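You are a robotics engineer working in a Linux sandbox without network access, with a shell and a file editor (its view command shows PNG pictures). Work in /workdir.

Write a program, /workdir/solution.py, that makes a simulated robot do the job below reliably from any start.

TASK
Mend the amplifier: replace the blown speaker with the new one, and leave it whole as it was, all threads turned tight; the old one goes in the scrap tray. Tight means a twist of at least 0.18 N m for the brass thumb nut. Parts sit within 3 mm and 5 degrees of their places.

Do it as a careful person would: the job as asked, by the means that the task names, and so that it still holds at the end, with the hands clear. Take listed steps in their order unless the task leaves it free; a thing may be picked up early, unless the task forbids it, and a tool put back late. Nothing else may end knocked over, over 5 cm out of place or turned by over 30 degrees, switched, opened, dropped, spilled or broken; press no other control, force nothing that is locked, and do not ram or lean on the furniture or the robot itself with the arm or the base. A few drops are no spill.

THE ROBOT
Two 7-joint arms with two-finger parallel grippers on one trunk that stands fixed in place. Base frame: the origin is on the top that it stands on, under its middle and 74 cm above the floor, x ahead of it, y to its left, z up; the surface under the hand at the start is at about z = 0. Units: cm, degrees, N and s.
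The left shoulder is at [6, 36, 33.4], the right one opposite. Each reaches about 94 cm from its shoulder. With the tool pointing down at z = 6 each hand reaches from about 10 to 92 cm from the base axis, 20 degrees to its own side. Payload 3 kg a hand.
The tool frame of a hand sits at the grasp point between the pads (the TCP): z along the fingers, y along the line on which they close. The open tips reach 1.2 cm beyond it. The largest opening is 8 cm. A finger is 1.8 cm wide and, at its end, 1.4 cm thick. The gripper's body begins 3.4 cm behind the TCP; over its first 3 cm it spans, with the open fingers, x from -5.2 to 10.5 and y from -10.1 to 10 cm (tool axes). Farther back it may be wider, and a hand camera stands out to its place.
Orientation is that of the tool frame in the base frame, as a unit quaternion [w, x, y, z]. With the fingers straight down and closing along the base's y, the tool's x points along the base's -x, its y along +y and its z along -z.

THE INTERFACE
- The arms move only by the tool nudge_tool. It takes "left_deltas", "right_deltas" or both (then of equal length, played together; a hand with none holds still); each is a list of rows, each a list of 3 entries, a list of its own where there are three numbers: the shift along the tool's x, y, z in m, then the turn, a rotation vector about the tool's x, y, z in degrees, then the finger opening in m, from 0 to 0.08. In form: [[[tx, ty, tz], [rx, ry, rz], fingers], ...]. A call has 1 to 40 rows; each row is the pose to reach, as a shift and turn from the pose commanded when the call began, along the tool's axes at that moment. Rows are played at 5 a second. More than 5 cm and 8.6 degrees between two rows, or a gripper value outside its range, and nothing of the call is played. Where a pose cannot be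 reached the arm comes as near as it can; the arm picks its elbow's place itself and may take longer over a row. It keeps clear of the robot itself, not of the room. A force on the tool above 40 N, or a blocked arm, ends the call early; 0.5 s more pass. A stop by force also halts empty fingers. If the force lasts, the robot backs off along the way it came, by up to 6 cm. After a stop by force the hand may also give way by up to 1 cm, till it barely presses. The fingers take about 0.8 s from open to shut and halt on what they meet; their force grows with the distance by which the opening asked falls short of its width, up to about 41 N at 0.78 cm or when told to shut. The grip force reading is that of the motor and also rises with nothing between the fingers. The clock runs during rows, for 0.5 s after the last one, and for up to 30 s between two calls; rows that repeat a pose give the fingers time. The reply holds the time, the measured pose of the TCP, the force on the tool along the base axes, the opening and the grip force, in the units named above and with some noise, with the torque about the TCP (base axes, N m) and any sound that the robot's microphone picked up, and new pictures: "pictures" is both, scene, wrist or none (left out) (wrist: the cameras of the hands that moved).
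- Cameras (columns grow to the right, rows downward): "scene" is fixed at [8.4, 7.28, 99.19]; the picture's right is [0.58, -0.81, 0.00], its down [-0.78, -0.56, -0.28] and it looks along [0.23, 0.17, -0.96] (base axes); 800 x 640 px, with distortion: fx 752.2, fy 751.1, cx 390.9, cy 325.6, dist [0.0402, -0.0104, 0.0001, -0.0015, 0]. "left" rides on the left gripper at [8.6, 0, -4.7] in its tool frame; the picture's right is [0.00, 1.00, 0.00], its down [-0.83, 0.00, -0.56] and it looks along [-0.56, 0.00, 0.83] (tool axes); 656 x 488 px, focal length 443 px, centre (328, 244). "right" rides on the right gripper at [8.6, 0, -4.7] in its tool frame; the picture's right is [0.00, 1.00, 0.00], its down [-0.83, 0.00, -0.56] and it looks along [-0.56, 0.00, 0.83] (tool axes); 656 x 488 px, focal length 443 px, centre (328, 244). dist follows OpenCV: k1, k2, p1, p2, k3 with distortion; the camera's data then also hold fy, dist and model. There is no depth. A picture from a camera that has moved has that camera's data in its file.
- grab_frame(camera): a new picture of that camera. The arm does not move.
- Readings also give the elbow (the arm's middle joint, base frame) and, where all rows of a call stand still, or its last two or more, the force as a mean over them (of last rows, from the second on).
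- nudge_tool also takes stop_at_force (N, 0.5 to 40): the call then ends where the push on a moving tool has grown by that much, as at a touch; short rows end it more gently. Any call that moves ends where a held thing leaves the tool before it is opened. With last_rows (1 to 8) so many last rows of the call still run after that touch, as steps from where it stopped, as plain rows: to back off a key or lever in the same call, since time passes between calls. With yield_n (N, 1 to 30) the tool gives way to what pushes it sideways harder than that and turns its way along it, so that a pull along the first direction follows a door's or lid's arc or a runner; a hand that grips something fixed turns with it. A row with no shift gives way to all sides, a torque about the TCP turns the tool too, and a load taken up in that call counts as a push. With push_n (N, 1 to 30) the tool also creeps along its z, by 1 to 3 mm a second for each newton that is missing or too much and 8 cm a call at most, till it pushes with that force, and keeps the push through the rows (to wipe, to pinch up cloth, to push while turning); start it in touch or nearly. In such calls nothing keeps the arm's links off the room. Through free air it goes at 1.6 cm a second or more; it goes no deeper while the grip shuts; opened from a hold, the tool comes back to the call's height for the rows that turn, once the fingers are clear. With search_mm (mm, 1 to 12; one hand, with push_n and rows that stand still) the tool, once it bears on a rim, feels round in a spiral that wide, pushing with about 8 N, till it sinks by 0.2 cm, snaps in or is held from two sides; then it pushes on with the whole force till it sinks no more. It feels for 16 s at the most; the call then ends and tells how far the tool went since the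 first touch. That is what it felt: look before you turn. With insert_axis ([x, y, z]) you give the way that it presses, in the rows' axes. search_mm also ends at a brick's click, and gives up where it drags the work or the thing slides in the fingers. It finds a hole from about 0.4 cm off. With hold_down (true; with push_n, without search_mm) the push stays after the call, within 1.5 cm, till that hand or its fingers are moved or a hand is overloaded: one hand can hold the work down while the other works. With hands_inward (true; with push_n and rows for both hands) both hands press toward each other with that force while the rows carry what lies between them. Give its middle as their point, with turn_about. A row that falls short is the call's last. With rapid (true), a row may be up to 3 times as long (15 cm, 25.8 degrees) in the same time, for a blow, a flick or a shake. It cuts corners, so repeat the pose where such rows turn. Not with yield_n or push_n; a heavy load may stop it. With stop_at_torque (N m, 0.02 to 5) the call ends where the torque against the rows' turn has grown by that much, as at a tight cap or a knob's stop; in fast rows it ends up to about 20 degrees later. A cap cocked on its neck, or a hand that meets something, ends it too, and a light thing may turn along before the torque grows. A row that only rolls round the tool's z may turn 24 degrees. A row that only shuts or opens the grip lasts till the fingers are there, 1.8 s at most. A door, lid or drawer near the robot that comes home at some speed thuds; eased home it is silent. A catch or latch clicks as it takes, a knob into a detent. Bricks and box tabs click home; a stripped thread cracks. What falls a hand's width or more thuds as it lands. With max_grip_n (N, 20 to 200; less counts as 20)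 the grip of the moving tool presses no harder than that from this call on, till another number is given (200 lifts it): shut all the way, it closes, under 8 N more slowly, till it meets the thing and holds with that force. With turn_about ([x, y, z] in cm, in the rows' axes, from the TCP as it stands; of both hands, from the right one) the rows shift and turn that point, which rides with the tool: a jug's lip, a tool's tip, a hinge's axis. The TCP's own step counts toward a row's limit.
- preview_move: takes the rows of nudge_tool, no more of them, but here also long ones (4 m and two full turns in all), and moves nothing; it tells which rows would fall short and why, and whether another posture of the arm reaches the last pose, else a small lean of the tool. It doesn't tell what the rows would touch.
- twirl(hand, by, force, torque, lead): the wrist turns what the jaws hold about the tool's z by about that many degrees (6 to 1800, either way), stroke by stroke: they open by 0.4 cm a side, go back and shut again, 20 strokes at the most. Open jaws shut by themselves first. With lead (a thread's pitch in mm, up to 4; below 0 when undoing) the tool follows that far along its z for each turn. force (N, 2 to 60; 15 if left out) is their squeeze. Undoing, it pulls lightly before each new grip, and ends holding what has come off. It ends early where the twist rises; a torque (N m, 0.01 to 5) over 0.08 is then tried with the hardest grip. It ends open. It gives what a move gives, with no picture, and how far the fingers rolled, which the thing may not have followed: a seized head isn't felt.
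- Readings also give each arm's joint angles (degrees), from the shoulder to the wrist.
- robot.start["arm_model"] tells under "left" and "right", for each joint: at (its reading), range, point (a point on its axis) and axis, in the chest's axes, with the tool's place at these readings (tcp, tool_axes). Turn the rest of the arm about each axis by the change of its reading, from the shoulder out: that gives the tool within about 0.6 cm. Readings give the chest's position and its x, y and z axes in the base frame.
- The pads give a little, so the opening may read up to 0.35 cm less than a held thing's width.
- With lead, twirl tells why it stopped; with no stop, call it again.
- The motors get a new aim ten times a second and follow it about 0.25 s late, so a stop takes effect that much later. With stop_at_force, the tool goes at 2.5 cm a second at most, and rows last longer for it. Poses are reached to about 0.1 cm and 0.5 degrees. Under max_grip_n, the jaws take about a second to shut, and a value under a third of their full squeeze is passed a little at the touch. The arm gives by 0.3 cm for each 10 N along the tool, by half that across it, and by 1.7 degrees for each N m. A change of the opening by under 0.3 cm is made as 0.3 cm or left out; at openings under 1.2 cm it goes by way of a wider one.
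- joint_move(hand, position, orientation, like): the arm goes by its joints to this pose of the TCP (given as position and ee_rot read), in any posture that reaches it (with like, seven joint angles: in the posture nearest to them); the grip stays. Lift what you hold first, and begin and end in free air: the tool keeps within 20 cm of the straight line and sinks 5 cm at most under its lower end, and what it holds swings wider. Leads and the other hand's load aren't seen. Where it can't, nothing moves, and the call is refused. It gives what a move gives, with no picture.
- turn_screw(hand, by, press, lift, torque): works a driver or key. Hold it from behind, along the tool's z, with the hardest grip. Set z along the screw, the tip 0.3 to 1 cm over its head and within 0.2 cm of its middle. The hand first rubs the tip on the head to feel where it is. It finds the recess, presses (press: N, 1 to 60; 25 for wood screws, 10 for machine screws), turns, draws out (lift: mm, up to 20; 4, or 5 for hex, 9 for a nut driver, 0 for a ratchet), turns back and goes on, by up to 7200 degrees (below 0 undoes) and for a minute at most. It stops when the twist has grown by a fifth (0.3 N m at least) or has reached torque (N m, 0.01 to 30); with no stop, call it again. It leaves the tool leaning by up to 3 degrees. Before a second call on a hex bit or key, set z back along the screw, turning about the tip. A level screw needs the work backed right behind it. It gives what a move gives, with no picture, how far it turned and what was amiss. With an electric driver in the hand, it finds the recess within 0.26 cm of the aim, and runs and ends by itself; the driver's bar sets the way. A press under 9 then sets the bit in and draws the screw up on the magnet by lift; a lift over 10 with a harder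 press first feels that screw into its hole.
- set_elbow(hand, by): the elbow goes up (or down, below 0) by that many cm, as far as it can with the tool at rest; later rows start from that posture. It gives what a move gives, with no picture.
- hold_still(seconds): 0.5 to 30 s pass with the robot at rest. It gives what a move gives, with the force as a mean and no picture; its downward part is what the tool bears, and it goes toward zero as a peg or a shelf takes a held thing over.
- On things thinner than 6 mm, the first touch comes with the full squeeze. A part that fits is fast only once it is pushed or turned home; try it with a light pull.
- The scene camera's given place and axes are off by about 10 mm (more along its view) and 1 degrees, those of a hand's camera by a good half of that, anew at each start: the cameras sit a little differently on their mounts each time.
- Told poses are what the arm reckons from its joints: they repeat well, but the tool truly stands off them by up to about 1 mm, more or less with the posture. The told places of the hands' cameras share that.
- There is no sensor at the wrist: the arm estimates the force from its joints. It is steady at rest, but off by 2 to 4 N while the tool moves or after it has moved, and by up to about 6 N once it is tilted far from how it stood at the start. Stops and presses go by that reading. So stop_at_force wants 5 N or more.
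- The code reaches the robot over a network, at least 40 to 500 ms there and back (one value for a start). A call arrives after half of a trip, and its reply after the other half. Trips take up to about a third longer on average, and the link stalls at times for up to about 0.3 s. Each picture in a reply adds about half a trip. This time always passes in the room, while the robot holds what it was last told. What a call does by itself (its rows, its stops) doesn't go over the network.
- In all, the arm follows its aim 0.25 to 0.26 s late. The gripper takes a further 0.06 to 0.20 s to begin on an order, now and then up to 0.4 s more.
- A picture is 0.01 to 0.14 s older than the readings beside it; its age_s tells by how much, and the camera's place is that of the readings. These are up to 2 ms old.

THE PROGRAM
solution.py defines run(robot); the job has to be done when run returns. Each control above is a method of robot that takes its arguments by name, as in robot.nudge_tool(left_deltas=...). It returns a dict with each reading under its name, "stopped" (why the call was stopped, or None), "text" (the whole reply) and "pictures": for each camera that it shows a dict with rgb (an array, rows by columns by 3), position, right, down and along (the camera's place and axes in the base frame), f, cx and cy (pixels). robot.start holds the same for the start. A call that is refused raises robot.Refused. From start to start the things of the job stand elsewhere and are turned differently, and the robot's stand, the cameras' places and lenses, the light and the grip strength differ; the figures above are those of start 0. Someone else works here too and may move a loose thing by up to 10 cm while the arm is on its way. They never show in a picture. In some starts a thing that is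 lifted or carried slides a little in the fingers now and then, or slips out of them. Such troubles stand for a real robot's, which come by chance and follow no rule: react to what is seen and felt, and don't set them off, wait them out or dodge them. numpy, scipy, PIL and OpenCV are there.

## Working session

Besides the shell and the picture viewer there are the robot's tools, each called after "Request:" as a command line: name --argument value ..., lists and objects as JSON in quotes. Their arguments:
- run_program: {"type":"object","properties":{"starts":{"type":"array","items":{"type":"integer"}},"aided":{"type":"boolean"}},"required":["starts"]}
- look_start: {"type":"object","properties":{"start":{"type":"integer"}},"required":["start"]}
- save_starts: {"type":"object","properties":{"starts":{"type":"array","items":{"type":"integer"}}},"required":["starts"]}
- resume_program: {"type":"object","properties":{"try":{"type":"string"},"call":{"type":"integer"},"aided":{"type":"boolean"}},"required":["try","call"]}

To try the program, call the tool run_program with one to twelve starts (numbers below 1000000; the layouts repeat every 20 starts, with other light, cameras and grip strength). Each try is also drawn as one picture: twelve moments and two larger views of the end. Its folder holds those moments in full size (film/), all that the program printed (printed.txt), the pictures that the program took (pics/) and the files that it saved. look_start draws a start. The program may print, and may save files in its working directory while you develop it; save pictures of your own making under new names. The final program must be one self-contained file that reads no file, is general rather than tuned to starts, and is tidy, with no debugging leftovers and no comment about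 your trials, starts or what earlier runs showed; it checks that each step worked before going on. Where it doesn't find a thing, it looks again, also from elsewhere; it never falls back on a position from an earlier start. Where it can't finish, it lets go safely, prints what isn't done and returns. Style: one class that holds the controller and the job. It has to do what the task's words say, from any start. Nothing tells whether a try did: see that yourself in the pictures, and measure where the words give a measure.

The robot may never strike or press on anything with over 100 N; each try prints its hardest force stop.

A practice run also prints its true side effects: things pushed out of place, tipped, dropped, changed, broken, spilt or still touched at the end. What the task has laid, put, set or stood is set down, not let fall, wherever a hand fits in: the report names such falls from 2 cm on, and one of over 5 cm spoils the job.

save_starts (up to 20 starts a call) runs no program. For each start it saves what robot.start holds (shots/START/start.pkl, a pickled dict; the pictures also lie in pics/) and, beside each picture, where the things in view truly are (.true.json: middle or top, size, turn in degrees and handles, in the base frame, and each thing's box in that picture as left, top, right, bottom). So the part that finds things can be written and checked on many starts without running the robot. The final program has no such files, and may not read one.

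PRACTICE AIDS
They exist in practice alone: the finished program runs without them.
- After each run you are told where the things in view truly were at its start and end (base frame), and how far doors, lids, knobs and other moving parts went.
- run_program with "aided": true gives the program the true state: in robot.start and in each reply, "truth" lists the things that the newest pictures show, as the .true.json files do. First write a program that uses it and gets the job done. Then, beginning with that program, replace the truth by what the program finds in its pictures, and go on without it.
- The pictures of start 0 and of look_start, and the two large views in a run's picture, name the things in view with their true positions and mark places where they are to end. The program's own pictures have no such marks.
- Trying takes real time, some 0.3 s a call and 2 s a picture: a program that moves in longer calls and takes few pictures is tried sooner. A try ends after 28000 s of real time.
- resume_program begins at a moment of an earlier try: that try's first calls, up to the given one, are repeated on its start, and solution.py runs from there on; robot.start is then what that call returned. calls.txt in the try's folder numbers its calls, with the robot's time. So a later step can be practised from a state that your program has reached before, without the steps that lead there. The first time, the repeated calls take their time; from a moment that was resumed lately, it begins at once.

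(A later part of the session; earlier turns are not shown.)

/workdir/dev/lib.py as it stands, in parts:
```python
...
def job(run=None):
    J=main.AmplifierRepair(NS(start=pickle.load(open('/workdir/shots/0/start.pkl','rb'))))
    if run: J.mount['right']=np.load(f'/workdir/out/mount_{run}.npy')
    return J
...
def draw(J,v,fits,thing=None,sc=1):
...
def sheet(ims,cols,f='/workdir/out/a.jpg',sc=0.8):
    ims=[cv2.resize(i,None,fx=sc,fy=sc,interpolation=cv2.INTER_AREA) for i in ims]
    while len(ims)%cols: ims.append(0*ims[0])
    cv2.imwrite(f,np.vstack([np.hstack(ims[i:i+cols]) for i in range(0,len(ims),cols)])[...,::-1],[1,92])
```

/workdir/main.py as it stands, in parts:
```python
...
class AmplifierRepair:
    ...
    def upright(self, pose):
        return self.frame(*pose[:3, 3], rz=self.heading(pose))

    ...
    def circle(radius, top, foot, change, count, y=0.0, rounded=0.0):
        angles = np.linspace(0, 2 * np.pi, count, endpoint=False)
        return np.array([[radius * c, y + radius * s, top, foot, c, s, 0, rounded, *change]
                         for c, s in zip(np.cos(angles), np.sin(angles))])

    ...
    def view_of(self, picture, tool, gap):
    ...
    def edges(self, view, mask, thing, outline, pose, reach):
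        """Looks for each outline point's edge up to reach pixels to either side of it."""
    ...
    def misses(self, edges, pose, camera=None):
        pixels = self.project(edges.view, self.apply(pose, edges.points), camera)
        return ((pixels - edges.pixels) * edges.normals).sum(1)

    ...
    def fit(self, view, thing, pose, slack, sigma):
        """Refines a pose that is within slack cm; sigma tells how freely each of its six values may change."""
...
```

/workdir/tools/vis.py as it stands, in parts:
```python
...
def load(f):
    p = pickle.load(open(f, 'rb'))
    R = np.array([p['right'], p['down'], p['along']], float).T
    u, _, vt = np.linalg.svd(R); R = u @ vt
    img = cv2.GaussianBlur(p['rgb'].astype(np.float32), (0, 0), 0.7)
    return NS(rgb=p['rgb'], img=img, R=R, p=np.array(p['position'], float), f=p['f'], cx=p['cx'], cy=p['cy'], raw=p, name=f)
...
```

```bash
cd /workdir && sed -n 680,1000p main.py; cat dev/wrap.py; cat dev/build.sh; cat dev/log.py; cat dev/lib.py; ls; ls runs
```

```text
        self.move(self.raised(self.tool(), HOVER))
        raise LookupError(f'the fingers missed the {part.name}')

    def lift(self, part):
        """Lifts the part that the fingers have shut on clear of where it was."""
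        self.held, self.grip = part, np.linalg.inv(self.tool()) @ part.pose
        if self.feel(self.raised(self.tool(), 2.8), 14) > 0.5:
            self.release()
            raise LookupError(f'the {part.name} is stuck')

    def pick(self, part, goal):
        if self.held is not part:
            self.close_round(part, self.approach(part, goal))
            self.lift(part)

    def release(self):
        """Opens the fingers, rises and returns a picture of the part."""
        part, self.held = self.held, None
        part.pose = self.tool() @ self.grip
        self.jaws(part.width + 1.1)
        self.move(self.raised(self.tool(), HOVER), 1.5)
        return self.snapshot()

    def carry(self, goal):
        """Brings the held part to a pose and looks how it lies in the fingers; returns the picture."""
        self.travel(goal @ np.linalg.inv(self.grip))
        view = self.snapshot()
        self.measure_grip(view)
        return view

    def set_down(self, goal):
        """Lowers the held part till it stands, and lets go; False if it meets something on the way."""
        tool = goal @ np.linalg.inv(self.grip)
        self.move(self.raised(tool, 1.2), 1.5)
        if self.feel(self.raised(tool, -0.5), 7) > 0.95:
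            self.move(self.raised(self.tool(), HOVER))
            return False
        part = self.held
        view = self.release()
        if not self.spot(view, part, self.upright(part.pose), 1.5, 10):
            self.find(part)
        return True

    def facing(self, goal, heading):
        """A round part's goal, turned so that the hand which holds it has this heading."""
        return goal @ self.frame(rz=heading - self.heading(goal @ np.linalg.inv(self.grip)))

    def park(self, part):
        """Sets the held part down on its free place on the board."""
        goal = part.place.pose
        if part is not self.bar or abs(self.roll_of(goal @ np.linalg.inv(self.grip))) > ROLL_RANGE:
            goal = self.facing(goal, self.heading(part.place.tool))
        self.carry(self.raised(goal, 3))
        if not self.set_down(goal):
            part.place = self.free_place(part, self.apply(goal, part.outline[:, :3]))
            raise LookupError(f'something is in the way of the {part.name}')

    def line_up(self, part, height):
        """Holds a part above its seat and measures both in one picture; returns the seat."""
        for _ in range(3):
            if self.spot_cabinet(self.carry(self.raised(self.turned_seat(part), height))):
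                return self.turned_seat(part)
            self.find(self.cabinet)
        raise LookupError('the cabinet does not show clearly from close by')

    def turned_seat(self, part):
        seat = self.upright(self.seat(part))
        if self.is_nut(part):
            return self.facing(seat, self.middle_yaw(seat[:3, 3]) + 70)
        return seat

    # ------------------------------------------------------------------ threads

    def thread_holds(self, nut):
        """Pulls lightly at the gripped nut to feel whether it is on the thread."""
        start, pulled = self.tool()[2, 3], 0
        for pull in (0.3, 0.15, 0.15, 0.15):
            pulled += pull
            self.play([((0, 0, -pull), (0, 0, 0), nut.squeeze)] * 2)
            if self.tool()[2, 3] - start > 0.2:
                return False
            if self.read('contact_force')[2] < -5:
                break
        self.play([((0, 0, pulled), (0, 0, 0), nut.squeeze)])
        return True

    def round_nut(self, nut, level, roll):
        """The pose of the tool round a nut whose foot is at this level of its stud."""
        foot = self.cabinet.pose @ self.frame(0, nut.stud, level)
        return self.grasp(nut, foot, self.middle_yaw(foot[:3, 3]) + roll)

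    def regrip(self, nut, level, roll):
        """Opens the fingers and rolls them round the nut to the start of a stroke."""
        tool = self.round_nut(nut, level, roll)
        self.roll(self.roll_of(self.tool()) - roll, nut.open)
        if not self.move(tool):
            raise LookupError('the hand was stopped at the nut')

    def reach_nut(self, nut, roll):
        """Brings the open fingers round a nut on its stud; returns the level of the nut's foot."""
        self.opening[self.hand] = nut.open
        for _ in range(3):
            self.travel(self.raised(self.round_nut(nut, NUT_LEVEL, roll), 5))
            view = self.snapshot()
            if self.spot_cabinet(view) and self.spot(view, nut, self.seat(nut), 0.8, 0) and self.misfit(nut)[0] < 0.5:
                level = np.clip((np.linalg.inv(self.cabinet.pose) @ nut.pose)[2, 3], NUT_LEVEL, THREAD_START)
                if self.feel(self.round_nut(nut, level, roll), 8) < 0.35:
                    return level
            self.find(self.cabinet)
        raise LookupError('the fingers could not be brought round the nut')

    def unscrew(self, nut):
        level = self.reach_nut(nut, -STROKE / 2)
        for _ in range(16):
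            self.roll(-STROKE, nut.squeeze, -PITCH * STROKE / 360)
            if abs(self.read('finger_gap') - nut.width) > 0.3:
                break
            if not self.thread_holds(nut):
                nut.on_stud = False
                nut.pose = self.upright(self.tool() @ self.frame(z=nut.rise, ry=180))
                return self.lift(nut)
            level = min(THREAD_START, level + PITCH * STROKE / 360)
            self.regrip(nut, level, -STROKE / 2)
        self.jaws(nut.open)
        raise LookupError('the nut did not come off')

    def start_on_stud(self, nut):
        """Slips the held nut over its stud and turns it till the thread has taken it."""
        for dx, dy in OFFSETS:
            seat = self.line_up(nut, 3.5)
            tool = self.frame(dx, dy, THREAD_START - NUT_LEVEL) @ seat @ np.linalg.inv(self.grip)
            self.move(self.raised(tool, 1.3), 1.0)
            self.move(self.raised(tool, 0.65), 0.3)
            self.move(self.raised(tool, -0.08), 0.15)
            if self.tool()[2, 3] - tool[2, 3] < 0.27:
                self.roll(180, nut.squeeze, PITCH / 2)
                if self.thread_holds(nut):
                    self.held, nut.on_stud = None, True
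                    return
                self.roll(-200, nut.squeeze)
            self.feel(self.raised(self.tool(), 1.5), 12)
        raise LookupError('the nut did not find its thread')

    def run_down(self, nut, level, strokes):
        """Turns a nut on by strokes, as long as it goes easily; returns its level."""
        for _ in range(strokes):
            self.regrip(nut, level, STROKE / 2)
            sink = min(PITCH * STROKE / 360, level - NUT_LEVEL)
            level -= sink
            if not self.roll(STROKE, nut.squeeze, sink, stop_at_torque=0.35):
                break
        return level

    def twist(self, nut, level):
        """Turns a nut slowly till it resists; returns the twist that it bears."""
        self.regrip(nut, level, 30)
        free = self.read('moment')[2]
        if self.roll(75, nut.squeeze, pace=2.5, stop_at_torque=TIGHT):
            return 0.0
        return self.read('moment')[2] - free

    def tighten(self, nut, level):
        for _ in range(12):
            if level > NUT_LEVEL + 0.12:
                level = self.run_down(nut, level, int((level - NUT_LEVEL) / PITCH * 360 / STROKE))
            if self.twist(nut, level) > 0.22:
                return self.leave(nut)
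            level = self.run_down(nut, level, 1)
        self.leave(nut)
        raise LookupError('the nut did not come tight')

    def leave(self, nut):
        self.jaws(nut.open)
        self.move(self.raised(self.tool(), 4), 1.5)
        nut.pose = self.seat(nut)

    # ------------------------------------------------------------------ the job

    def plan_places(self):
        taken = self.apply(self.raised(self.tray.pose, TRAY_FLOOR), self.old.outline[:, :3])
        for part in (self.bar, *self.nuts):
            part.place = self.free_place(part, taken)
            taken = np.vstack([taken, self.apply(part.place.pose, part.outline[:, :3])])

    def take_off_nut(self, nut):
        if nut.on_stud:
            self.unscrew(nut)
        self.pick(nut, nut.place.pose)
        self.park(nut)

    def take_off_bar(self):
        self.pick(self.bar, self.bar.place.pose)
        self.park(self.bar)

    def scrap_old(self):
        def in_tray():
            return self.frame(*self.tray.pose[:2, 3], self.level + TRAY_FLOOR, rz=heading)

        heading = self.heading(self.old.pose)
        self.pick(self.old, in_tray())
        away = (self.tool()[:3, 0] * 5)[:2]
        if not self.spot(self.carry(self.frame(*away, 11) @ in_tray()), self.tray, self.upright(self.tray.pose), 2.9, 8):
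            self.find(self.tray)
        self.carry(self.raised(in_tray(), 4))
        if not self.set_down(in_tray()) or not self.is_scrapped():
            raise LookupError('the blown speaker does not stand in the tray')

    def fit_part(self, part):
        """Puts the new speaker on its seat, or the clamp bar over the studs."""
        self.pick(part, self.seat(part))
        foot = FLOOR if part is self.new else BAR_LEVEL
        for dx, dy in OFFSETS[:8]:
            seat = self.line_up(part, HIGHEST + 2 - foot)
            tool = self.frame(dx, dy) @ seat @ np.linalg.inv(self.grip)
            meeting = 1.0 if part is self.new else STUD_TOP - foot
            self.feel(self.raised(tool, meeting + 1.2), 10)
            self.move(self.raised(tool, meeting + 0.35), 0.3)
            if self.feel(self.raised(tool, -0.25), 11) < 0.55:
                view = self.release()
                if self.spot_cabinet(view) and self.spot(view, part, self.seat(part), 1.5, 10) and self.is_seated(part):
                    return
                raise LookupError(f'the {part.name} does not sit right')
            self.feel(self.raised(tool, meeting + 1.2), 14)
        raise LookupError(f'the {part.name} does not go down')

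    def fit_new(self):
        self.use(min(('left', 'right'), key=lambda hand: abs(
            np.linalg.norm(self.new.pose[:3, 3] - self.shoulder(hand)) - 55)))
        if self.held is None:
            self.find(self.new)
        self.fit_part(self.new)

    def fit_bar(self):
        self.use(self.worker)
        self.fit_part(self.bar)

    def fit_nut(self, nut):
        if not nut.on_stud:
            self.pick(nut, self.seat(nut))
            self.start_on_stud(nut)
            self.run_down(nut, THREAD_START - PITCH / 2, 5)
            self.leave(nut)

    def tighten_nut(self, nut):
        self.tighten(nut, self.reach_nut(nut, 30))

    def attempt(self, step, *arguments):
        """Does a step, and does it again when something went amiss."""
        for _ in range(ATTEMPTS):
            try:
                return step(*arguments)
            except LookupError as trouble:
                print(f'{str(trouble).capitalize()}.')
        raise RuntimeError('a step failed again and again')

    def let_go(self):
        """Sets down what the hand holds, or opens it, and takes the hand away."""
        try:
            if self.held is not None:
                self.held.place = self.free_place(self.held, np.empty((0, 3)))
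                self.park(self.held)
        except (LookupError, RuntimeError):
            pass
        self.held = None
        self.jaws(min(8.0, self.read('finger_gap') + 1.1))

    def mend(self):
        first, second = self.nuts
        self.to_do = [
            ('find the amplifier', self.survey),
            ('find room for the parts', self.plan_places),
            ('take off the first nut', self.take_off_nut, first),
            ('take off the second nut', self.take_off_nut, second),
            ('take off the clamp bar', self.take_off_bar),
            ('put the blown speaker in the tray', self.scrap_old),
            ('fit the new speaker', self.fit_new),
            ('fit the clamp bar', self.fit_bar),
            ('fit the second nut', self.fit_nut, second),
            ('fit the first nut', self.fit_nut, first),
            ('tighten the first nut', self.tighten_nut, first),
            ('tighten the second nut', self.tighten_nut, second),
            ('check the first nut', self.tighten_nut, first),
        ]
        try:
            while self.to_do:
                self.attempt(*self.to_do[0][1:])
                self.to_do.pop(0)
            print('The amplifier is mended.')
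        except (RuntimeError, self.robot.Refused) as trouble:
            print(f'Stopped: {trouble}. Not done: {"; ".join(step[0] for step in self.to_do)}.')
            self.let_go()
        self.rest()


def run(robot):
    AmplifierRepair(robot).mend()

# ---------------- development wrapper (not in the final file)
import pickle as _pk, time as _tm, traceback as _tb, zlib as _z
np.set_printoptions(precision=2, suppress=True, linewidth=200)
class _Spy:
    def __init__(s, r): s.r = r; s.start = r.start; s.Refused = r.Refused; s.log = []; s.n = 0; s.views = []
    def __getattr__(s, name):
        f = getattr(s.r, name)
        def g(**k):
            out = f(**k); s.n += 1
            extra = [l for l in out['text'].split('\n') if l and not l.startswith(('left_', 'right_', 'chest', 'clock'))]
            h = 'left' if 'left_deltas' in k or k.get('hand') == 'left' else 'right'
            o = {a: b for a, b in k.items() if 'deltas' not in a}
            if h + '_position' in out:
                s.log.append('%d t=%.1f %s %s n=%d %s p=%s F=%s M=%s gap=%s g=%s j=%s el=%s %s' % (s.n, out['clock'], h[0], name[:5], len(k.get(h + '_deltas', [])), o, out[h + '_position'], out[h + '_contact_force'], out[h + '_moment'], out[h + '_finger_gap'], out[h + '_grasp_force'], [round(j) for j in out[h + '_joint angles']], [round(e) for e in out[h + '_elbow']], ' | '.join(extra)[:400]))
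            return out
        return g
def _ps(T):
    if T is None: return 'None'
    return '%s%s' % (T[:3, 3], Rotation.from_matrix(T[:3, :3]).as_euler('xyz', degrees=True).round(1))
class _Dev(AmplifierRepair):
    def say(s, *a): s.robot.log.append('   # ' + ' '.join(str(x) for x in a))
    def snapshot(s):
        v = super().snapshot(); p = s.reading['pictures'][s.hand]
        s.robot.views.append(dict(n=s.robot.n, hand=s.hand, pic={k: x for k, x in p.items() if k != 'rgb'}, png=cv2.imencode('.jpg', p['rgb'], [1, 97, cv2.IMWRITE_JPEG_SAMPLING_FACTOR, cv2.IMWRITE_JPEG_SAMPLING_FACTOR_444])[1], tool=v.tool, gap=v.gap, mount=s.mount.get(s.hand, np.zeros(6)).copy(), held=s.held and s.held.name, grip=s.grip, level=s.level, truth=s.reading.get('truth'),
            poses={k: t.pose for k, t in dict(cab=s.cabinet, tray=s.tray, bar=s.bar, old=s.old, new=s.new, n0=s.nuts[0], n1=s.nuts[1]).items()}))
        if s.reading.get('truth'): s.say('truth', [(t['name'][:7], t['centre'], t['yaw'], t['tilt']) for t in s.reading['truth'] if 'centre' in t and t['name'][:5] in ('brass', 'clamp', 'blown', 'new s', 'pract')])
        return v
    def fit(s, *a):
        f = super().fit(*a); s._f = f; s._sh = getattr(s, '_sh', []) + ['%.2f/%d' % (f.share, f.edges.seen)]; return f
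    def spot(s, view, thing, *a):
        s._sh = []; r = super().spot(view, thing, *a); s.say('spot', thing.name, bool(r), _ps(s._f.pose if not r else thing.pose), s._sh); return r
    def spot_cabinet(s, view):
        s._sh = []; r = super().spot_cabinet(view); s.say('cab', r, _ps(s._f.pose), s._sh); return r
    def measure_grip(s, view):
        s._sh = []
        try: super().measure_grip(view)
        finally: s.say('grip', s.held.name, _ps(s.grip @ s.frame(ry=180)), s._sh)
    def solve_mount(s, S):
        super().solve_mount(S); s.say('mount', s.mount[s.hand], _ps(s.cabinet.pose), [round(float(np.median(abs(s.misses(e, s.cabinet.pose, e.view.told @ s.frame(*s.mount[s.hand]))))), 2) for e in S])
    def misfit(s, part):
        r = super().misfit(part); s.say('misfit', part.name, r); return r
    def twist(s, *a):
        r = super().twist(*a); s.say('twist', r, s.read('finger_gap')); return r
    def attempt(s, step, *a):
        def logged(*a):
            s.say('STEP', step.__name__, s.robot.n)
            try: return step(*a)
            except Exception as e: s.say('TROUBLE', repr(e)); print('at call', s.robot.n, step.__name__, end=': '); raise
        return super().attempt(logged, *a)
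def run(robot):
    spy = _Spy(robot); job = _Dev(spy); t = _tm.process_time()
    try:
        job.mend()
        _after(job)
    except Exception: print(_tb.format_exc()[-900:])
    finally:
        open('log.txt', 'w').write('\n'.join(spy.log)); _pk.dump(spy.views, open('views.pkl', 'wb')); print('cpu', round(_tm.process_time() - t))
def _after(job): pass
cd /workdir; cat main.py dev/wrap.py $1 > solution.py; python -c "import ast;ast.parse(open('solution.py').read())"; python -m pyflakes main.py 2>/dev/null
import sys,re
run,a,b=sys.argv[1],int(sys.argv[2]),int(sys.argv[3]); mode=sys.argv[4] if len(sys.argv)>4 else ''
n=0
for l in open(f'/workdir/runs/{run}/log.txt'):
    l=l.rstrip()
    if not l.startswith(' '): n=int(l.split()[0])
    if not a<=n<=b: continue
    if l.startswith(' '):
        if 'truth' in l and 't' not in mode: continue
        print(l[:330]); continue
    if 'c' in mode: continue
    l=re.sub(r"\|? ?(left|right) joints allow[^|]*",'',l); l=re.sub(r"\|? ?[Pp]ictures?:? [^|]*",'',l)
    l=l.replace('nudge ','').replace('{} ','').replace("'stop_at_",'').replace("{'pictures': 'wrist'}",'PIC').replace(', ',',').replace('the commanded pose is now the measured one','').replace('the force on the tool changed by as much as you asked to stop at','force')
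    if 'j' not in mode: l=re.sub(r" j=\S+ el=\S+",'',l)
    print(l[:260])
import sys, pickle, time; sys.path.insert(0,'/workdir')
import numpy as np, cv2
from types import SimpleNamespace as NS
from scipy.spatial.transform import Rotation as Rot
import main
np.set_printoptions(precision=2,suppress=True,linewidth=200)
def job(run=None):
    J=main.AmplifierRepair(NS(start=pickle.load(open('/workdir/shots/0/start.pkl','rb'))))
    if run: J.mount['right']=np.load(f'/workdir/out/mount_{run}.npy')
    return J
def view(J,run,n):
    p=pickle.load(open(f'/workdir/runs/{run}/v_{n}.pkl','rb')); q=p['q']
    T=np.eye(4); T[:3,:3]=Rot.from_quat([*q[1:],q[0]]).as_matrix(); T[:3,3]=p['tcp']
    v=J.view_of(p,T,p.get('gap',8)); v.truth=p.get('truth'); return v
def show(J,T):
    e=Rot.from_matrix(T[:3,:3]).as_euler('xyz',degrees=True)
    return '%s %s'%(T[:3,3],e.round(1))
def draw(J,v,fits,thing=None,sc=1):
    im=np.clip(v.image,0,255).astype(np.uint8)
    if thing is not None: im[J.unhidden(v,thing)==0]//=2
    im=cv2.resize(im,None,fx=sc,fy=sc,interpolation=cv2.INTER_CUBIC)
    for th,T,*o in fits:
        P,cl=J.edge_points(v,th,o[0] if o else th.outline,T)
        for u in J.project(v,J.apply(T,P[cl]))*sc-0.5:
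            if abs(u).max()<1e4: cv2.circle(im,(int(u[0]*16),int(u[1]*16)),20,(255,0,255),-1,cv2.LINE_AA,4)
    return im
def sheet(ims,cols,f='/workdir/out/a.jpg',sc=0.8):
    ims=[cv2.resize(i,None,fx=sc,fy=sc,interpolation=cv2.INTER_AREA) for i in ims]
    while len(ims)%cols: ims.append(0*ims[0])
    cv2.imwrite(f,np.vstack([np.hstack(ims[i:i+cols]) for i in range(0,len(ims),cols)])[...,::-1],[1,92])
dev
main.py
out
pics
runs
shots
solution.py
start0
tools
002_start0
003_start0
004_start0
005_start1
006_start1
007_start13
007_start2
008_start2
009_start2
010_start2
011_start2
012_start2
013_start2
014_start0
014_start3
```

```bash
cd /workdir && grep -n "STEP\|TROUBLE" runs/014_start0/log.txt | head -60; python dev/log.py 014_start0 195 258 j
```

```text
1:   # STEP survey 0
49:   # STEP plan_places 21
50:   # STEP take_off_nut 21
116:   # STEP take_off_nut 78
181:   # TROUBLE LookupError('something is in the way of the thumb nut')
182:   # STEP take_off_nut 136
196:   # STEP take_off_bar 145
220:   # STEP scrap_old 162
249:   # STEP fit_new 181
316:   # TROUBLE LookupError('the new speaker does not sit right')
317:   # STEP fit_new 217
358:   # TROUBLE LookupError('the cabinet does not show clearly from close by')
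359:   # STEP fit_new 238
387:   # TROUBLE LookupError('the cabinet does not show clearly from close by')
388:   # STEP fit_new 250
423:   # STEP fit_bar 267
451:   # STEP fit_nut 285
501:   # STEP fit_nut 326
542:   # STEP tighten_nut 361
645:   # TROUBLE LookupError('the nut did not come tight')
646:   # STEP tighten_nut 447
740:   # TROUBLE LookupError('the nut did not come tight')
741:   # STEP tighten_nut 524
835:   # TROUBLE LookupError('the nut did not come tight')
836:   # STEP tighten_nut 601
930:   # TROUBLE LookupError('the nut did not come tight')
931:   # STEP tighten_nut 678
1025:   # TROUBLE LookupError('the nut did not come tight')
195 t=396.0 l n=1 PIC p=[37.62,16.47,26.16] F=[-1.2,-0.3,1.0] M=[-0.01,-0.06,0.04] gap=8.01 g=0.0 j=[37,-26,-5,156,-3,49,-170] el=[1,40,65]
   # spot cabinet True [30.09 18.84  0.96][ 0.1 -0.1  0.4] ['0.85/213']
   # mount [-0.06  0.13  0.94  0.06  0.09  0.23] [30.08 18.83  0.96][0.  0.  0.3] [0.18, 0.14, 0.22, 0.26, 0.13, 0.12]
196 t=397.8 l n=4 p=[35.51,17.33,36.6] F=[-2.8,1.0,-0.3] M=[-0.09,-0.25,0.0] gap=8.01 g=0.1 j=[35,-48,-1,160,-5,51,-167] el=[-9,46,61]
197 t=398.7 l n=1 PIC p=[35.5,17.34,36.6] F=[-2.9,0.2,-0.7] M=[-0.02,-0.24,-0.02] gap=8.01 g=0.0 j=[35,-48,-1,160,-5,52,-167] el=[-9,47,61]
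   # spot cabinet True [30.06 18.83  0.97][-0.1 -0.1  0.3] ['1.00/216']
   # mount [-0.05  0.14  0.94  0.09  0.08  0.23] [30.08 18.83  0.95][0.  0.  0.3] [0.22, 0.13, 0.21, 0.26, 0.1, 0.14, 0.16]
198 t=402.2 l n=12 p=[42.26,48.29,26.54] F=[-2.0,-1.0,-1.7] M=[0.07,-0.14,0.03] gap=8.01 g=0.0 j=[-5,-32,-15,165,-22,31,-152] el=[-4,37,64]
199 t=403.2 l n=1 PIC p=[42.25,48.26,26.55] F=[-2.0,-1.0,-1.7] M=[0.07,-0.13,0.04] gap=8.01 g=0.0 j=[-5,-32,-15,165,-22,31,-152] el=[-4,37,64]
   # spot new speaker True [39.35 46.64  0.96][ 0.2 -0.  89.6] ['0.91/136']
200 t=410.6 l n=19 p=[39.36,46.68,11.32] F=[-0.7,-0.9,0.2] M=[0.1,-0.09,0.11] gap=7.41 g=0.0 j=[-22,-4,5,165,1,19,-39] el=[12,38,66]
201 t=411.5 l n=1 PIC p=[39.37,46.67,11.33] F=[-0.5,-0.8,0.5] M=[0.1,-0.08,0.1] gap=7.41 g=0.1 j=[-22,-4,5,165,1,19,-39] el=[12,38,66]
   # spot new speaker True [39.26 46.65  0.95][-0.1  0.1 89.6] ['0.88/112']
202 t=412.9 l n=2 p=[39.27,46.65,7.91] F=[-0.7,0.5,1.8] M=[-0.05,-0.09,-0.05] gap=7.41 g=0.1 j=[-22,3,4,165,-1,12,-38] el=[16,39,65]
203 t=415.1 l n=7 {force': 8} p=[39.28,46.62,5.36] F=[-1.8,-0.3,0.6] M=[0.05,-0.15,0.07] gap=7.41 g=0.0 j=[-21,10,3,164,-3,7,-36] el=[19,41,63]
204 t=417.0 l n=1 p=[39.28,46.61,5.36] F=[-3.0,0.9,1.0] M=[0.01,-0.22,0.05] gap=5.37 g=40.6 j=[-21,10,3,164,-3,7,-36] el=[19,41,63]
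205 t=419.1 l n=7 {force': 14} p=[39.26,46.69,8.21] F=[-1.4,0.6,-2.1] M=[0.04,-0.09,0.04] gap=5.34 g=41.3 j=[-22,3,4,165,-1,12,-38] el=[15,39,65]
206 t=420.5 l n=3 p=[39.23,46.58,14.97] F=[-0.3,1.0,-4.8] M=[-0.14,0.07,0.0] gap=5.34 g=40.8 j=[-21,-13,4,165,2,27,-40] el=[7,36,66]
207 t=423.7 l n=12 p=[29.99,18.89,15.71] F=[-0.6,0.0,-1.4] M=[0.1,0.01,-0.04] gap=5.34 g=41.0 j=[-8,-36,56,171,48,42,-106] el=[-8,27,62]
208 t=424.6 l n=1 PIC p=[29.99,18.9,15.73] F=[-0.5,0.0,-1.7] M=[0.04,0.03,-0.06] gap=5.34 g=40.4 j=[-8,-36,56,171,48,42,-106] el=[-8,27,62]
   # grip new speaker [ 0.04 -0.02  4.38][  -0.    -0.4 -109.9] ['0.77/83', '0.77/83', '0.42/85', '0.51/81']
   # cab True [30.01 18.89  0.99][ 0.  -0.   0.4] ['0.56/41']
209 t=429.5 l n=18 {force': 10} p=[30.12,18.82,8.76] F=[-0.1,0.2,-2.0] M=[-0.09,-0.08,0.01] gap=5.34 g=40.5 j=[-25,-11,74,171,42,16,-103] el=[6,27,65]
210 t=430.9 l n=3 p=[30.03,18.88,7.98] F=[-1.0,1.6,-3.1] M=[-0.12,-0.05,0.02] gap=5.34 g=41.0 j=[-32,-7,79,172,36,12,-98] el=[8,28,65]
211 t=432.7 l n=5 {force': 11} p=[30.17,18.8,6.87] F=[-2.1,-0.9,-1.5] M=[0.11,-0.17,0.14] gap=5.37 g=41.4 j=[-70,-3,112,172,23,7,-90] el=[12,29,65]| stops so far: 1,the hardest at 40 N | stopped in row 5 (left hand): the force on the tool passed its limit at 4
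212 t=433.9 l n=2 {force': 11} p=[30.11,18.86,6.68] F=[0.7,-1.4,-2.1] M=[0.04,0.03,-0.06] gap=5.37 g=41.8 j=[-77,-4,122,172,29,7,-94] el=[11,28,65]| stops so far: 2,the hardest at 40 N | stopped in row 2 (left hand): the force on the tool passed its limit at 4
213 t=435.2 l n=1 {force': 11} p=[30.18,18.84,6.59] F=[-0.4,-2.9,-1.8] M=[0.26,-0.04,0.04] gap=5.37 g=41.4 j=[-80,-4,124,172,32,7,-96] el=[11,28,65]| stops so far: 3,the hardest at 40 N | stopped in row 1 (left hand): the force on the tool passed its limit at 
214 t=436.4 l n=1 {force': 11} p=[29.99,18.85,6.63] F=[-1.7,-1.6,-4.7] M=[0.26,-0.2,-0.04] gap=5.34 g=41.0 j=[-78,-4,122,172,29,7,-94] el=[12,28,65]| stops so far: 3,the hardest at 40 N | stopped in row 1 (left hand): the force on the tool changed by as much a
215 t=437.6 l n=1 p=[30.02,18.84,6.55] F=[-1.9,-0.9,-1.5] M=[0.15,-0.13,0.07] gap=6.45 g=0.1 j=[-80,-4,125,172,32,7,-96] el=[11,28,65]| stops so far: 3,the hardest at 40 N
216 t=440.5 l n=5 p=[30.07,18.82,12.55] F=[-1.3,-1.0,-0.3] M=[0.02,-0.13,-0.18] gap=6.45 g=0.1 j=[-23,-39,76,169,65,43,-117] el=[-8,21,59]| stops so far: 3,the hardest at 40 N
217 t=441.5 l n=1 PIC p=[30.07,18.82,12.52] F=[-1.3,-0.9,-0.2] M=[0.01,-0.13,-0.18] gap=6.45 g=0.1 j=[-23,-39,76,169,65,43,-117] el=[-8,22,59]| stops so far: 3,the hardest at 40 N
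   # cab False [30.06 18.92  0.97][-0.   0.   0.4] ['0.45/41']
   # TROUBLE LookupError('the new speaker does not sit right')
   # STEP fit_new 217
218 t=443.6 l n=6 p=[27.75,15.05,26.34] F=[-0.2,0.7,0.2] M=[-0.1,0.24,-0.11] gap=6.45 g=0.1 j=[-7,-70,70,158,30,72,-97] el=[-22,25,47]| stops so far: 3,the hardest at 40 N
219 t=444.5 l n=1 PIC p=[27.76,15.04,26.3] F=[-0.6,0.2,0.3] M=[-0.05,0.2,-0.09] gap=6.45 g=0.0 j=[-7,-70,70,158,30,72,-97] el=[-22,25,47]| stops so far: 3,the hardest at 40 N
   # spot new speaker True [29.98 18.78  2.11][-0.  -0.   0.1] ['0.97/147']
220 t=450.2 l n=10 p=[29.95,18.83,12.59] F=[-2.1,0.7,1.8] M=[-0.06,-0.19,0.06] gap=7.35 g=0.1 j=[-25,-48,81,169,71,51,-91] el=[-11,19,55]| stops so far: 3,the hardest at 40 N
221 t=451.1 l n=1 PIC p=[29.94,18.82,12.59] F=[-2.0,0.6,1.4] M=[-0.08,-0.15,0.08] gap=7.35 g=0.1 j=[-25,-48,81,169,71,51,-91] el=[-11,19,55]| stops so far: 3,the hardest at 40 N
   # spot new speaker True [29.94 18.85  2.16][-0.1  0.1  0.1] ['0.89/114']
222 t=452.5 l n=2 p=[29.94,18.75,9.19] F=[0.6,0.2,1.2] M=[-0.02,0.13,0.02] gap=7.35 g=0.1 j=[-34,-44,92,167,79,45,-95] el=[-8,17,56]| stops so far: 3,the hardest at 40 N
223 t=454.6 l n=7 {force': 8} p=[29.96,18.9,6.68] F=[-0.7,1.0,1.5] M=[0.01,-0.11,0.14] gap=7.35 g=0.2 j=[-41,-43,101,165,85,42,-99] el=[-6,15,56]| stops so far: 3,the hardest at 40 N
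224 t=456.5 l n=1 p=[29.95,18.91,6.6] F=[-2.5,-1.0,1.9] M=[0.22,-0.29,0.07] gap=5.28 g=41.1 j=[-41,-43,102,165,85,42,-100] el=[-6,15,56]| stops so far: 3,the hardest at 40 N
225 t=458.6 l n=7 {force': 14} p=[29.98,18.9,9.42] F=[-3.4,-0.1,-2.9] M=[0.03,-0.31,-0.04] gap=5.28 g=41.1 j=[-33,-44,91,167,78,45,-95] el=[-8,17,56]| stops so far: 3,the hardest at 40 N
226 t=459.8 l n=2 p=[29.92,18.92,14.97] F=[-2.0,0.3,-4.5] M=[-0.06,-0.32,-0.12] gap=5.28 g=40.5 j=[-21,-51,74,169,66,55,-88] el=[-13,20,55]| stops so far: 3,the hardest at 40 N
227 t=460.8 l n=1 p=[30.08,18.93,15.75] F=[-1.7,-1.4,-3.0] M=[0.21,-0.18,-0.24] gap=5.28 g=41.0 j=[-20,-52,72,169,65,57,-88] el=[-13,20,55]| stops so far: 3,the hardest at 40 N
228 t=461.7 l n=1 PIC p=[30.07,18.94,15.79] F=[-2.1,-1.7,-3.1] M=[0.18,-0.23,-0.2] gap=5.28 g=40.7 j=[-20,-52,72,169,65,57,-88] el=[-13,20,55]| stops so far: 3,the hardest at 40 N
   # grip new speaker [-0.02 -0.02  4.42][ -0.   -0.2 -80. ] ['0.69/85', '0.71/85', '0.42/88', '0.26/84']
   # cab False [30.08 18.89  0.98][-0.  -0.   0.4] ['0.32/43']
229 t=464.3 l n=6 p=[29.93,14.47,26.24] F=[-1.6,1.6,-1.6] M=[-0.11,-0.04,-0.33] gap=5.28 g=40.5 j=[-24,-63,73,146,28,83,-75] el=[-15,18,50]| stops so far: 3,the hardest at 40 N
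230 t=465.2 l n=1 PIC p=[29.96,14.4,26.18] F=[-2.0,1.0,-2.1] M=[-0.14,0.01,-0.21] gap=5.28 g=40.6 j=[-25,-63,74,146,28,83,-75] el=[-15,17,50]| stops so far: 3,the hardest at 40 N
   # spot cabinet True [30.07 18.81  0.97][-0.3 -0.1  0.3] ['1.00/78']
231 t=468.5 l n=6 p=[30.1,18.91,15.69] F=[-1.6,-1.7,-0.6] M=[0.27,-0.18,-0.01] gap=5.28 g=40.9 j=[-20,-52,72,169,64,56,-87] el=[-13,21,55]| stops so far: 3,the hardest at 40 N
232 t=469.5 l n=1 PIC p=[30.09,18.89,15.72] F=[-0.8,-1.4,-0.3] M=[0.2,-0.1,-0.01] gap=5.28 g=41.2 j=[-20,-52,72,169,64,56,-87] el=[-13,21,55]| stops so far: 3,the hardest at 40 N
   # grip new speaker [-0.02 -0.04  4.42][  0.1   0.1 -80. ] ['0.73/84', '0.71/85', '0.40/88', '0.28/87']
   # cab False [30.05 18.81  0.97][-0.  -0.1  0.3] ['0.37/45']
233 t=472.0 l n=6 p=[30.1,14.32,26.24] F=[-2.7,-0.5,-2.6] M=[0.08,0.03,-0.27] gap=5.28 g=41.0 j=[-25,-62,73,146,27,83,-75] el=[-15,18,50]| stops so far: 3,the hardest at 40 N
234 t=472.9 l n=1 PIC p=[30.18,14.34,26.21] F=[-2.6,-2.0,-2.0] M=[0.05,-0.06,-0.27] gap=5.28 g=41.3 j=[-25,-62,74,146,27,83,-75] el=[-15,17,50]| stops so far: 3,the hardest at 40 N
   # spot cabinet True [30.09 18.8   0.97][-0.3  0.   0.3] ['0.99/78']
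235 t=476.2 l n=6 p=[30.07,18.81,15.69] F=[0.2,-0.1,-0.5] M=[0.1,-0.06,0.11] gap=5.28 g=41.3 j=[-20,-51,72,169,64,55,-87] el=[-13,21,55]| stops so far: 3,the hardest at 40 N
236 t=477.1 l n=1 PIC p=[30.07,18.83,15.72] F=[-0.1,0.1,-0.6] M=[0.08,-0.09,0.12] gap=5.28 g=41.5 j=[-20,-51,72,169,64,55,-87] el=[-13,21,55]| stops so far: 3,the hardest at 40 N
   # grip new speaker [-0.02 -0.04  4.43][  0.    0.2 -80. ] ['0.69/85', '0.71/85', '0.42/88', '0.28/85']
   # cab False [30.05 18.8   0.96][-0.  -0.1  0.3] ['0.42/46']
237 t=479.8 l n=6 p=[30.11,14.31,26.21] F=[-2.5,1.7,-3.2] M=[-0.16,-0.04,-0.31] gap=5.28 g=40.7 j=[-25,-62,74,146,27,83,-74] el=[-15,18,50]| stops so far: 3,the hardest at 40 N
238 t=480.7 l n=1 PIC p=[30.11,14.3,26.22] F=[-1.8,1.2,-3.4] M=[-0.1,0.02,-0.27] gap=5.28 g=41.1 j=[-25,-62,73,146,27,83,-74] el=[-15,18,50]| stops so far: 3,the hardest at 40 N
   # spot cabinet True [30.1  18.79  0.98][-0.4 -0.   0.3] ['1.00/79']
   # TROUBLE LookupError('the cabinet does not show clearly from close by')
   # STEP fit_new 238
239 t=484.1 l n=6 p=[30.08,18.87,15.7] F=[-0.2,1.6,-1.6] M=[-0.08,-0.04,-0.09] gap=5.28 g=40.8 j=[-19,-51,71,169,64,55,-87] el=[-13,21,55]| stops so far: 3,the hardest at 40 N
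240 t=485.1 l n=1 PIC p=[30.09,18.87,15.72] F=[-0.1,1.5,-1.7] M=[-0.08,-0.05,-0.09] gap=5.28 g=41.2 j=[-19,-51,71,169,64,55,-87] el=[-13,21,55]| stops so far: 3,the hardest at 40 N
   # grip new speaker [-0.03 -0.04  4.42][  0.3   0.2 -80. ] ['0.71/85', '0.71/85', '0.42/88', '0.24/84']
   # cab False [30.05 18.79  0.97][-0.  -0.   0.3] ['0.39/47']
241 t=487.7 l n=6 p=[30.18,14.34,26.22] F=[-1.1,0.5,-3.0] M=[-0.02,0.08,-0.08] gap=5.28 g=40.9 j=[-25,-61,73,146,26,83,-74] el=[-15,18,51]| stops so far: 3,the hardest at 40 N
242 t=488.6 l n=1 PIC p=[30.18,14.36,26.19] F=[-1.5,0.4,-2.5] M=[-0.05,0.03,-0.1] gap=5.28 g=40.7 j=[-25,-61,73,146,26,83,-74] el=[-15,18,51]| stops so far: 3,the hardest at 40 N
   # spot cabinet True [30.09 18.82  0.95][-0.3 -0.   0.4] ['1.00/78']
243 t=492.3 l n=6 p=[30.09,18.87,15.67] F=[-2.8,0.1,-1.2] M=[-0.04,-0.32,0.13] gap=5.28 g=41.1 j=[-19,-50,71,169,63,54,-86] el=[-13,21,56]| stops so far: 3,the hardest at 40 N
244 t=493.2 l n=1 PIC p=[30.09,18.84,15.66] F=[-2.8,0.2,-1.4] M=[-0.03,-0.35,0.13] gap=5.28 g=40.2 j=[-20,-50,71,169,63,54,-86] el=[-13,21,56]| stops so far: 3,the hardest at 40 N
   # grip new speaker [-0.03 -0.05  4.42][  0.4  -0.1 -80.1] ['0.70/84', '0.71/85', '0.41/88', '0.25/84']
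   # cab False [30.06 18.82  0.97][-0.  -0.1  0.4] ['0.34/43']
245 t=495.8 l n=6 p=[30.06,14.37,26.34] F=[-2.1,-1.6,-2.7] M=[-0.05,-0.04,-0.29] gap=5.28 g=40.8 j=[-24,-61,73,146,26,82,-73] el=[-15,18,51]| stops so far: 3,the hardest at 40 N
246 t=496.8 l n=1 PIC p=[30.05,14.37,26.29] F=[-2.1,-1.5,-2.6] M=[-0.05,-0.04,-0.29] gap=5.28 g=41.1 j=[-24,-61,73,146,26,82,-74] el=[-15,18,51]| stops so far: 3,the hardest at 40 N
   # spot cabinet True [30.07 18.81  0.99][-0.4  0.1  0.4] ['0.99/79']
247 t=500.1 l n=6 p=[30.11,18.82,15.65] F=[-1.8,0.7,-1.5] M=[-0.09,-0.22,-0.03] gap=5.28 g=41.0 j=[-19,-49,71,169,62,54,-86] el=[-12,21,56]| stops so far: 3,the hardest at 40 N
248 t=501.1 l n=1 PIC p=[30.1,18.8,15.67] F=[-1.7,0.7,-1.7] M=[-0.09,-0.23,-0.03] gap=5.28 g=40.9 j=[-19,-50,71,169,62,54,-86] el=[-12,21,56]| stops so far: 3,the hardest at 40 N
   # grip new speaker [-0.05 -0.06  4.41][  0.6  -0.2 -79.9] ['0.70/84', '0.71/84', '0.42/88', '0.27/82']
   # cab False [30.03 18.81  0.97][-0.  -0.   0.4] ['0.42/46']
249 t=503.6 l n=6 p=[30.06,14.47,26.34] F=[-2.0,-0.2,-1.4] M=[-0.17,0.01,-0.29] gap=5.28 g=40.9 j=[-24,-60,73,146,26,82,-74] el=[-15,18,51]| stops so far: 3,the hardest at 40 N
250 t=504.6 l n=1 PIC p=[30.03,14.46,26.28] F=[-2.1,-0.2,-1.3] M=[-0.17,0.0,-0.28] gap=5.28 g=41.2 j=[-24,-60,73,146,26,82,-74] el=[-15,18,51]| stops so far: 3,the hardest at 40 N
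   # spot cabinet True [30.07 18.82  0.98][-0.3 -0.   0.3] ['1.00/79']
   # TROUBLE LookupError('the cabinet does not show clearly from close by')
   # STEP fit_new 250
251 t=508.0 l n=6 p=[30.19,18.77,15.63] F=[-1.0,-1.0,-0.4] M=[0.16,-0.13,0.14] gap=5.28 g=40.8 j=[-19,-49,71,169,61,53,-85] el=[-12,21,56]| stops so far: 3,the hardest at 40 N
252 t=508.9 l n=1 PIC p=[30.17,18.78,15.65] F=[-0.4,-0.2,-1.5] M=[0.09,-0.09,0.17] gap=5.28 g=41.0 j=[-19,-49,71,169,61,53,-85] el=[-12,21,56]| stops so far: 3,the hardest at 40 N
   # grip new speaker [-0.03 -0.05  4.43][  0.9   0.  -80. ] ['0.71/84', '0.71/84', '0.44/88', '0.37/81']
   # cab False [30.04 18.82  0.96][-0.  -0.1  0.4] ['0.39/46']
253 t=511.7 l n=6 p=[30.12,14.39,26.33] F=[-2.4,-1.4,-4.2] M=[0.05,-0.06,-0.26] gap=5.28 g=41.1 j=[-24,-59,73,146,25,82,-73] el=[-14,18,52]| stops so far: 3,the hardest at 40 N
254 t=512.7 l n=1 PIC p=[30.11,14.38,26.28] F=[-2.8,-1.5,-3.6] M=[0.05,-0.11,-0.27] gap=5.28 g=41.2 j=[-24,-59,73,146,25,82,-73] el=[-15,18,52]| stops so far: 3,the hardest at 40 N
   # spot cabinet True [30.08 18.83  0.98][-0.3 -0.1  0.3] ['1.00/78']
255 t=516.1 l n=6 p=[30.06,18.81,15.66] F=[1.0,-1.3,-1.4] M=[0.14,-0.13,0.14] gap=5.28 g=40.8 j=[-18,-48,70,169,61,53,-85] el=[-12,22,56]| stops so far: 3,the hardest at 40 N
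256 t=517.0 l n=1 PIC p=[30.07,18.82,15.7] F=[0.1,-0.6,-1.2] M=[0.1,-0.16,0.12] gap=5.28 g=41.2 j=[-18,-49,70,169,61,53,-85] el=[-12,22,56]| stops so far: 3,the hardest at 40 N
   # grip new speaker [-0.22 -0.03  4.45][  0.7   0.  -79.7] ['0.77/82', '0.54/84', '0.52/89', '0.42/81']
   # cab False [30.06 18.83  0.94][-0.  -0.   0.3] ['0.40/46']
257 t=519.6 l n=6 p=[30.11,14.33,26.25] F=[0.4,0.1,-1.7] M=[-0.01,0.29,-0.17] gap=5.28 g=41.0 j=[-24,-60,73,146,25,82,-73] el=[-15,18,52]| stops so far: 3,the hardest at 40 N
258 t=520.6 l n=1 PIC p=[30.1,14.34,26.25] F=[0.1,0.0,-1.3] M=[-0.03,0.24,-0.16] gap=5.28 g=40.8 j=[-24,-60,73,146,25,82,-73] el=[-15,18,52]| stops so far: 3,the hardest at 40 N
   # spot cabinet True [30.06 18.83  0.99][-0.4  0.   0.3] ['0.99/82']
```

```bash
cd /workdir && python - <<'E'
import pickle,numpy as np
s=pickle.load(open('shots/0/start.pkl','rb'))
print(s.keys())
import pprint
pprint.pprint(s['arm_model'],width=200,compact=True)
E
ls tools; ls dev
```

```text
dict_keys(['stopped', 'text', 'clock', 'left_position', 'left_ee_rot', 'left_contact_force', 'left_moment', 'left_finger_gap', 'left_grasp_force', 'left_joint angles', 'left_elbow', 'right_position', 'right_ee_rot', 'right_contact_force', 'right_moment', 'right_finger_gap', 'right_grasp_force', 'right_joint angles', 'right_elbow', 'chest position', 'chest axes', 'pictures', 'arm_model'])
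{'left': {'at': [-31.0, -27.82, -1.74, 142.22, -0.88, 65.59, -32.15],
          'axis': [[0.0, 0.0, -1.0], [-0.5151, 0.8572, 0.0], [0.4, 0.2404, -0.8844], [-0.5378, 0.8429, -0.0142], [-0.7708, -0.4848, 0.4133], [-0.5325, 0.8464, -0.0002], [-0.0002, 0.0001, 1.0]],
          'point': [[6.0, 36.0, 0.0], [6.0, 36.0, 0.0], [-6.64, 28.4, 27.95], [-0.52, 32.38, 31.8], [31.9, 52.92, 23.44], [31.9, 52.92, 23.44], [39.35, 57.6, 12.74]],
          'range': [[-164.0, 164.0], [-99.0, 99.0], [-164.0, 164.0], [6.0, 174.0], [-164.0, 164.0], [-33.0, 179.0], [-209.0, 119.0]],
          'slides': [False, False, False, False, False, False, False],
          'tcp': [39.35, 57.6, 2.74],
          'tool_axes': [[-1.0, -0.0004, -0.0002], [-0.0004, 1.0, -0.0001], [0.0002, -0.0001, -1.0]]},
 'right': {'at': [36.82, 3.82, 4.7, 115.31, -0.34, 60.86, 41.69],
           'axis': [[0.0, 0.0, 1.0], [-0.5993, 0.8006, 0.0], [0.0533, 0.0399, 0.9978], [-0.6627, 0.7489, 0.0055], [0.6525, 0.5809, -0.4866], [-0.6649, 0.747, 0.0002], [0.0001, 0.0004, -1.0]],
           'point': [[6.0, -36.0, 0.0], [6.0, -36.0, 0.0], [7.68, -34.74, 31.53], [13.85, -29.28, 30.99], [41.94, -4.34, 19.51], [41.94, -4.34, 19.51], [48.51, 1.51, 8.81]],
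           'range': [[-164.0, 164.0], [-99.0, 99.0], [-164.0, 164.0], [6.0, 174.0], [-164.0, 164.0], [-33.0, 179.0], [-209.0, 119.0]],
           'slides': [False, False, False, False, False, False, False],
           'tcp': [48.51, 1.52, -1.19],
           'tool_axes': [[-1.0, 0.0004, -0.0001], [0.0004, 1.0, 0.0004], [0.0001, 0.0004, -1.0]]}}
aided1.py
base.py
dim1.py
dim2.py
dim3.py
mont.py
summ.py
vis.py
build.sh
lib.py
log.py
t1.py
t2.py
t3.py
t4.py
wrap.py
```

```bash
cd /workdir && cat >> dev/lib.py <<'E'
def views(run):
    return {v['n']:v for v in pickle.load(open(f'/workdir/runs/{run}/views.pkl','rb'))}
def load(J,d):
    J.hand=d['hand']; J.mount[J.hand]=d['mount']; J.level=d['level']
    p=dict(d['pic']); p['rgb']=cv2.imdecode(d['png'],1)
    T=dict(cab=J.cabinet,tray=J.tray,bar=J.bar,old=J.old,new=J.new,n0=J.nuts[0],n1=J.nuts[1])
    for k,t in T.items(): t.pose=d['poses'][k]
    J.held=next((t for t in T.values() if t.name==d['held']),None); J.grip=d['grip']
    return J.view_of(p,d['tool'],d['gap'])
E
python - <<'E'
import sys; sys.path.insert(0,'dev')
from lib import *
J=job(); V=views('014_start0'); ims=[]
for n in (208,217,228,232):
    v=load(J,V[n]); f=J.fit(v,J.cabinet,J.upright(J.cabinet.pose),0.3,main.STEADY); print(n,f.share,f.edges.seen,len(f.edges.points))
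    im=draw(J,v,[(J.cabinet,f.pose)],J.cabinet)
    m=abs(J.misses(f.edges,f.pose))
    for p,k in zip(f.edges.pixels,m): cv2.circle(im,(int(p[0]),int(p[1])),4,(0,255,0) if k<1.3 else (255,0,0),1)
    ims.append(im)
sheet(ims,2,sc=1)
E
python - <<'E'
import json,glob
for s in range(20):
    t=json.load(open(glob.glob(f'/workdir/shots/{s}/pics/*scene.true.json')[0]))
    t=t if isinstance(t,list) else t.get('things',t)
    print(s,[(x['name'][:9],[round(c,1) for c in (x.get('centre') or x.get('top') or x.get('middle'))[:2]],x.get('yaw')) for x in t if x['name'][:3] in ('pra','new','scr')])
E
```

```text
208 0.5555555555555556 41 36
217 0.4475308641975309 41 29
228 0.3549382716049383 44 28
232 0.4166666666666667 46 29
0 [('new speak', [39.3, 47.1], -1.0), ('scrap tra', [37.0, -3.2], -90.0), ('scrap tra', [37.0, -3.2], -90.0), ('practice ', [32.6, 19.0], -90.0)]
1 [('new speak', [26.7, 39.3], 155.0), ('scrap tra', [37.0, -3.2], -90.0), ('practice ', [32.7, 19.0], -90.0), ('scrap tra', [37.0, -3.2], -90.0)]
2 [('new speak', [33.7, 50.0], -79.0), ('scrap tra', [37.0, -3.2], -90.0), ('scrap tra', [37.0, -3.2], -90.0), ('practice ', [32.6, 19.0], -90.0)]
3 [('new speak', [39.3, 43.8], -96.0), ('scrap tra', [37.0, -3.2], -90.0), ('scrap tra', [37.0, -3.2], -90.0), ('practice ', [32.7, 19.0], -90.0)]
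4 [('new speak', [28.9, 44.7], -159.0), ('scrap tra', [37.0, -3.2], -90.0), ('scrap tra', [37.0, -3.2], -90.0), ('practice ', [32.6, 19.0], -90.0)]
5 [('new speak', [28.2, 42.5], 151.0), ('scrap tra', [37.0, -3.2], -90.0), ('scrap tra', [37.0, -3.2], -90.0), ('practice ', [32.6, 19.0], -90.0)]
6 [('new speak', [30.8, 42.3], 146.0), ('scrap tra', [37.0, -3.2], -90.0), ('scrap tra', [37.0, -3.2], -90.0), ('practice ', [32.7, 19.0], -90.0)]
7 [('new speak', [36.3, 45.4], 180.0), ('scrap tra', [37.0, -3.2], -90.0), ('scrap tra', [37.0, -3.2], -90.0), ('practice ', [32.7, 19.0], -90.0)]
8 [('new speak', [41.7, 40.9], -175.0), ('scrap tra', [37.0, -3.2], -90.0), ('scrap tra', [37.0, -3.2], -90.0), ('practice ', [32.6, 19.0], -90.0)]
9 [('new speak', [41.6, 47.3], -98.0), ('scrap tra', [37.0, -3.2], -90.0), ('practice ', [32.7, 19.0], -90.0), ('scrap tra', [37.0, -3.2], -90.0)]
10 [('new speak', [35.3, 45.3], -116.0), ('scrap tra', [37.0, -3.2], -90.0), ('practice ', [32.7, 19.0], -90.0), ('scrap tra', [37.0, -3.2], -90.0)]
11 [('new speak', [30.0, 42.1], 152.0), ('scrap tra', [37.0, -3.2], -90.0), ('scrap tra', [37.0, -3.2], -90.0), ('practice ', [32.7, 19.0], -90.0)]
12 [('new speak', [30.4, 45.4], 156.0), ('scrap tra', [37.0, -3.2], -90.0), ('scrap tra', [37.0, -3.2], -90.0), ('practice ', [32.7, 19.0], -90.0)]
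13 [('new speak', [25.7, 40.1], 144.0), ('scrap tra', [37.0, -3.2], -90.0), ('scrap tra', [37.0, -3.2], -90.0), ('practice ', [32.6, 19.0], -90.0)]
14 [('new speak', [39.9, 45.9], 48.0), ('scrap tra', [37.0, -3.2], -90.0), ('practice ', [32.7, 19.0], -90.0), ('scrap tra', [37.0, -3.2], -90.0)]
15 [('new speak', [26.8, 43.9], 66.0), ('scrap tra', [37.0, -3.2], -90.0), ('scrap tra', [37.0, -3.2], -90.0), ('practice ', [32.7, 19.0], -90.0)]
16 [('new speak', [41.8, 41.7], 178.0), ('scrap tra', [37.0, -3.2], -90.0), ('practice ', [32.6, 19.0], -90.0), ('scrap tra', [37.0, -3.2], -90.0)]
17 [('new speak', [38.1, 45.4], 152.0), ('scrap tra', [37.0, -3.2], -90.0), ('scrap tra', [37.0, -3.2], -90.0), ('practice ', [32.7, 19.0], -90.0)]
18 [('new speak', [25.6, 40.8], 107.0), ('scrap tra', [37.0, -3.2], -90.0), ('scrap tra', [37.0, -3.2], -90.0), ('practice ', [32.7, 19.0], -90.0)]
19 [('new speak', [39.2, 46.4], 0.0), ('scrap tra', [37.0, -3.2], -90.0), ('scrap tra', [37.0, -3.2], -90.0), ('practice ', [32.7, 19.0], -90.0)]
```

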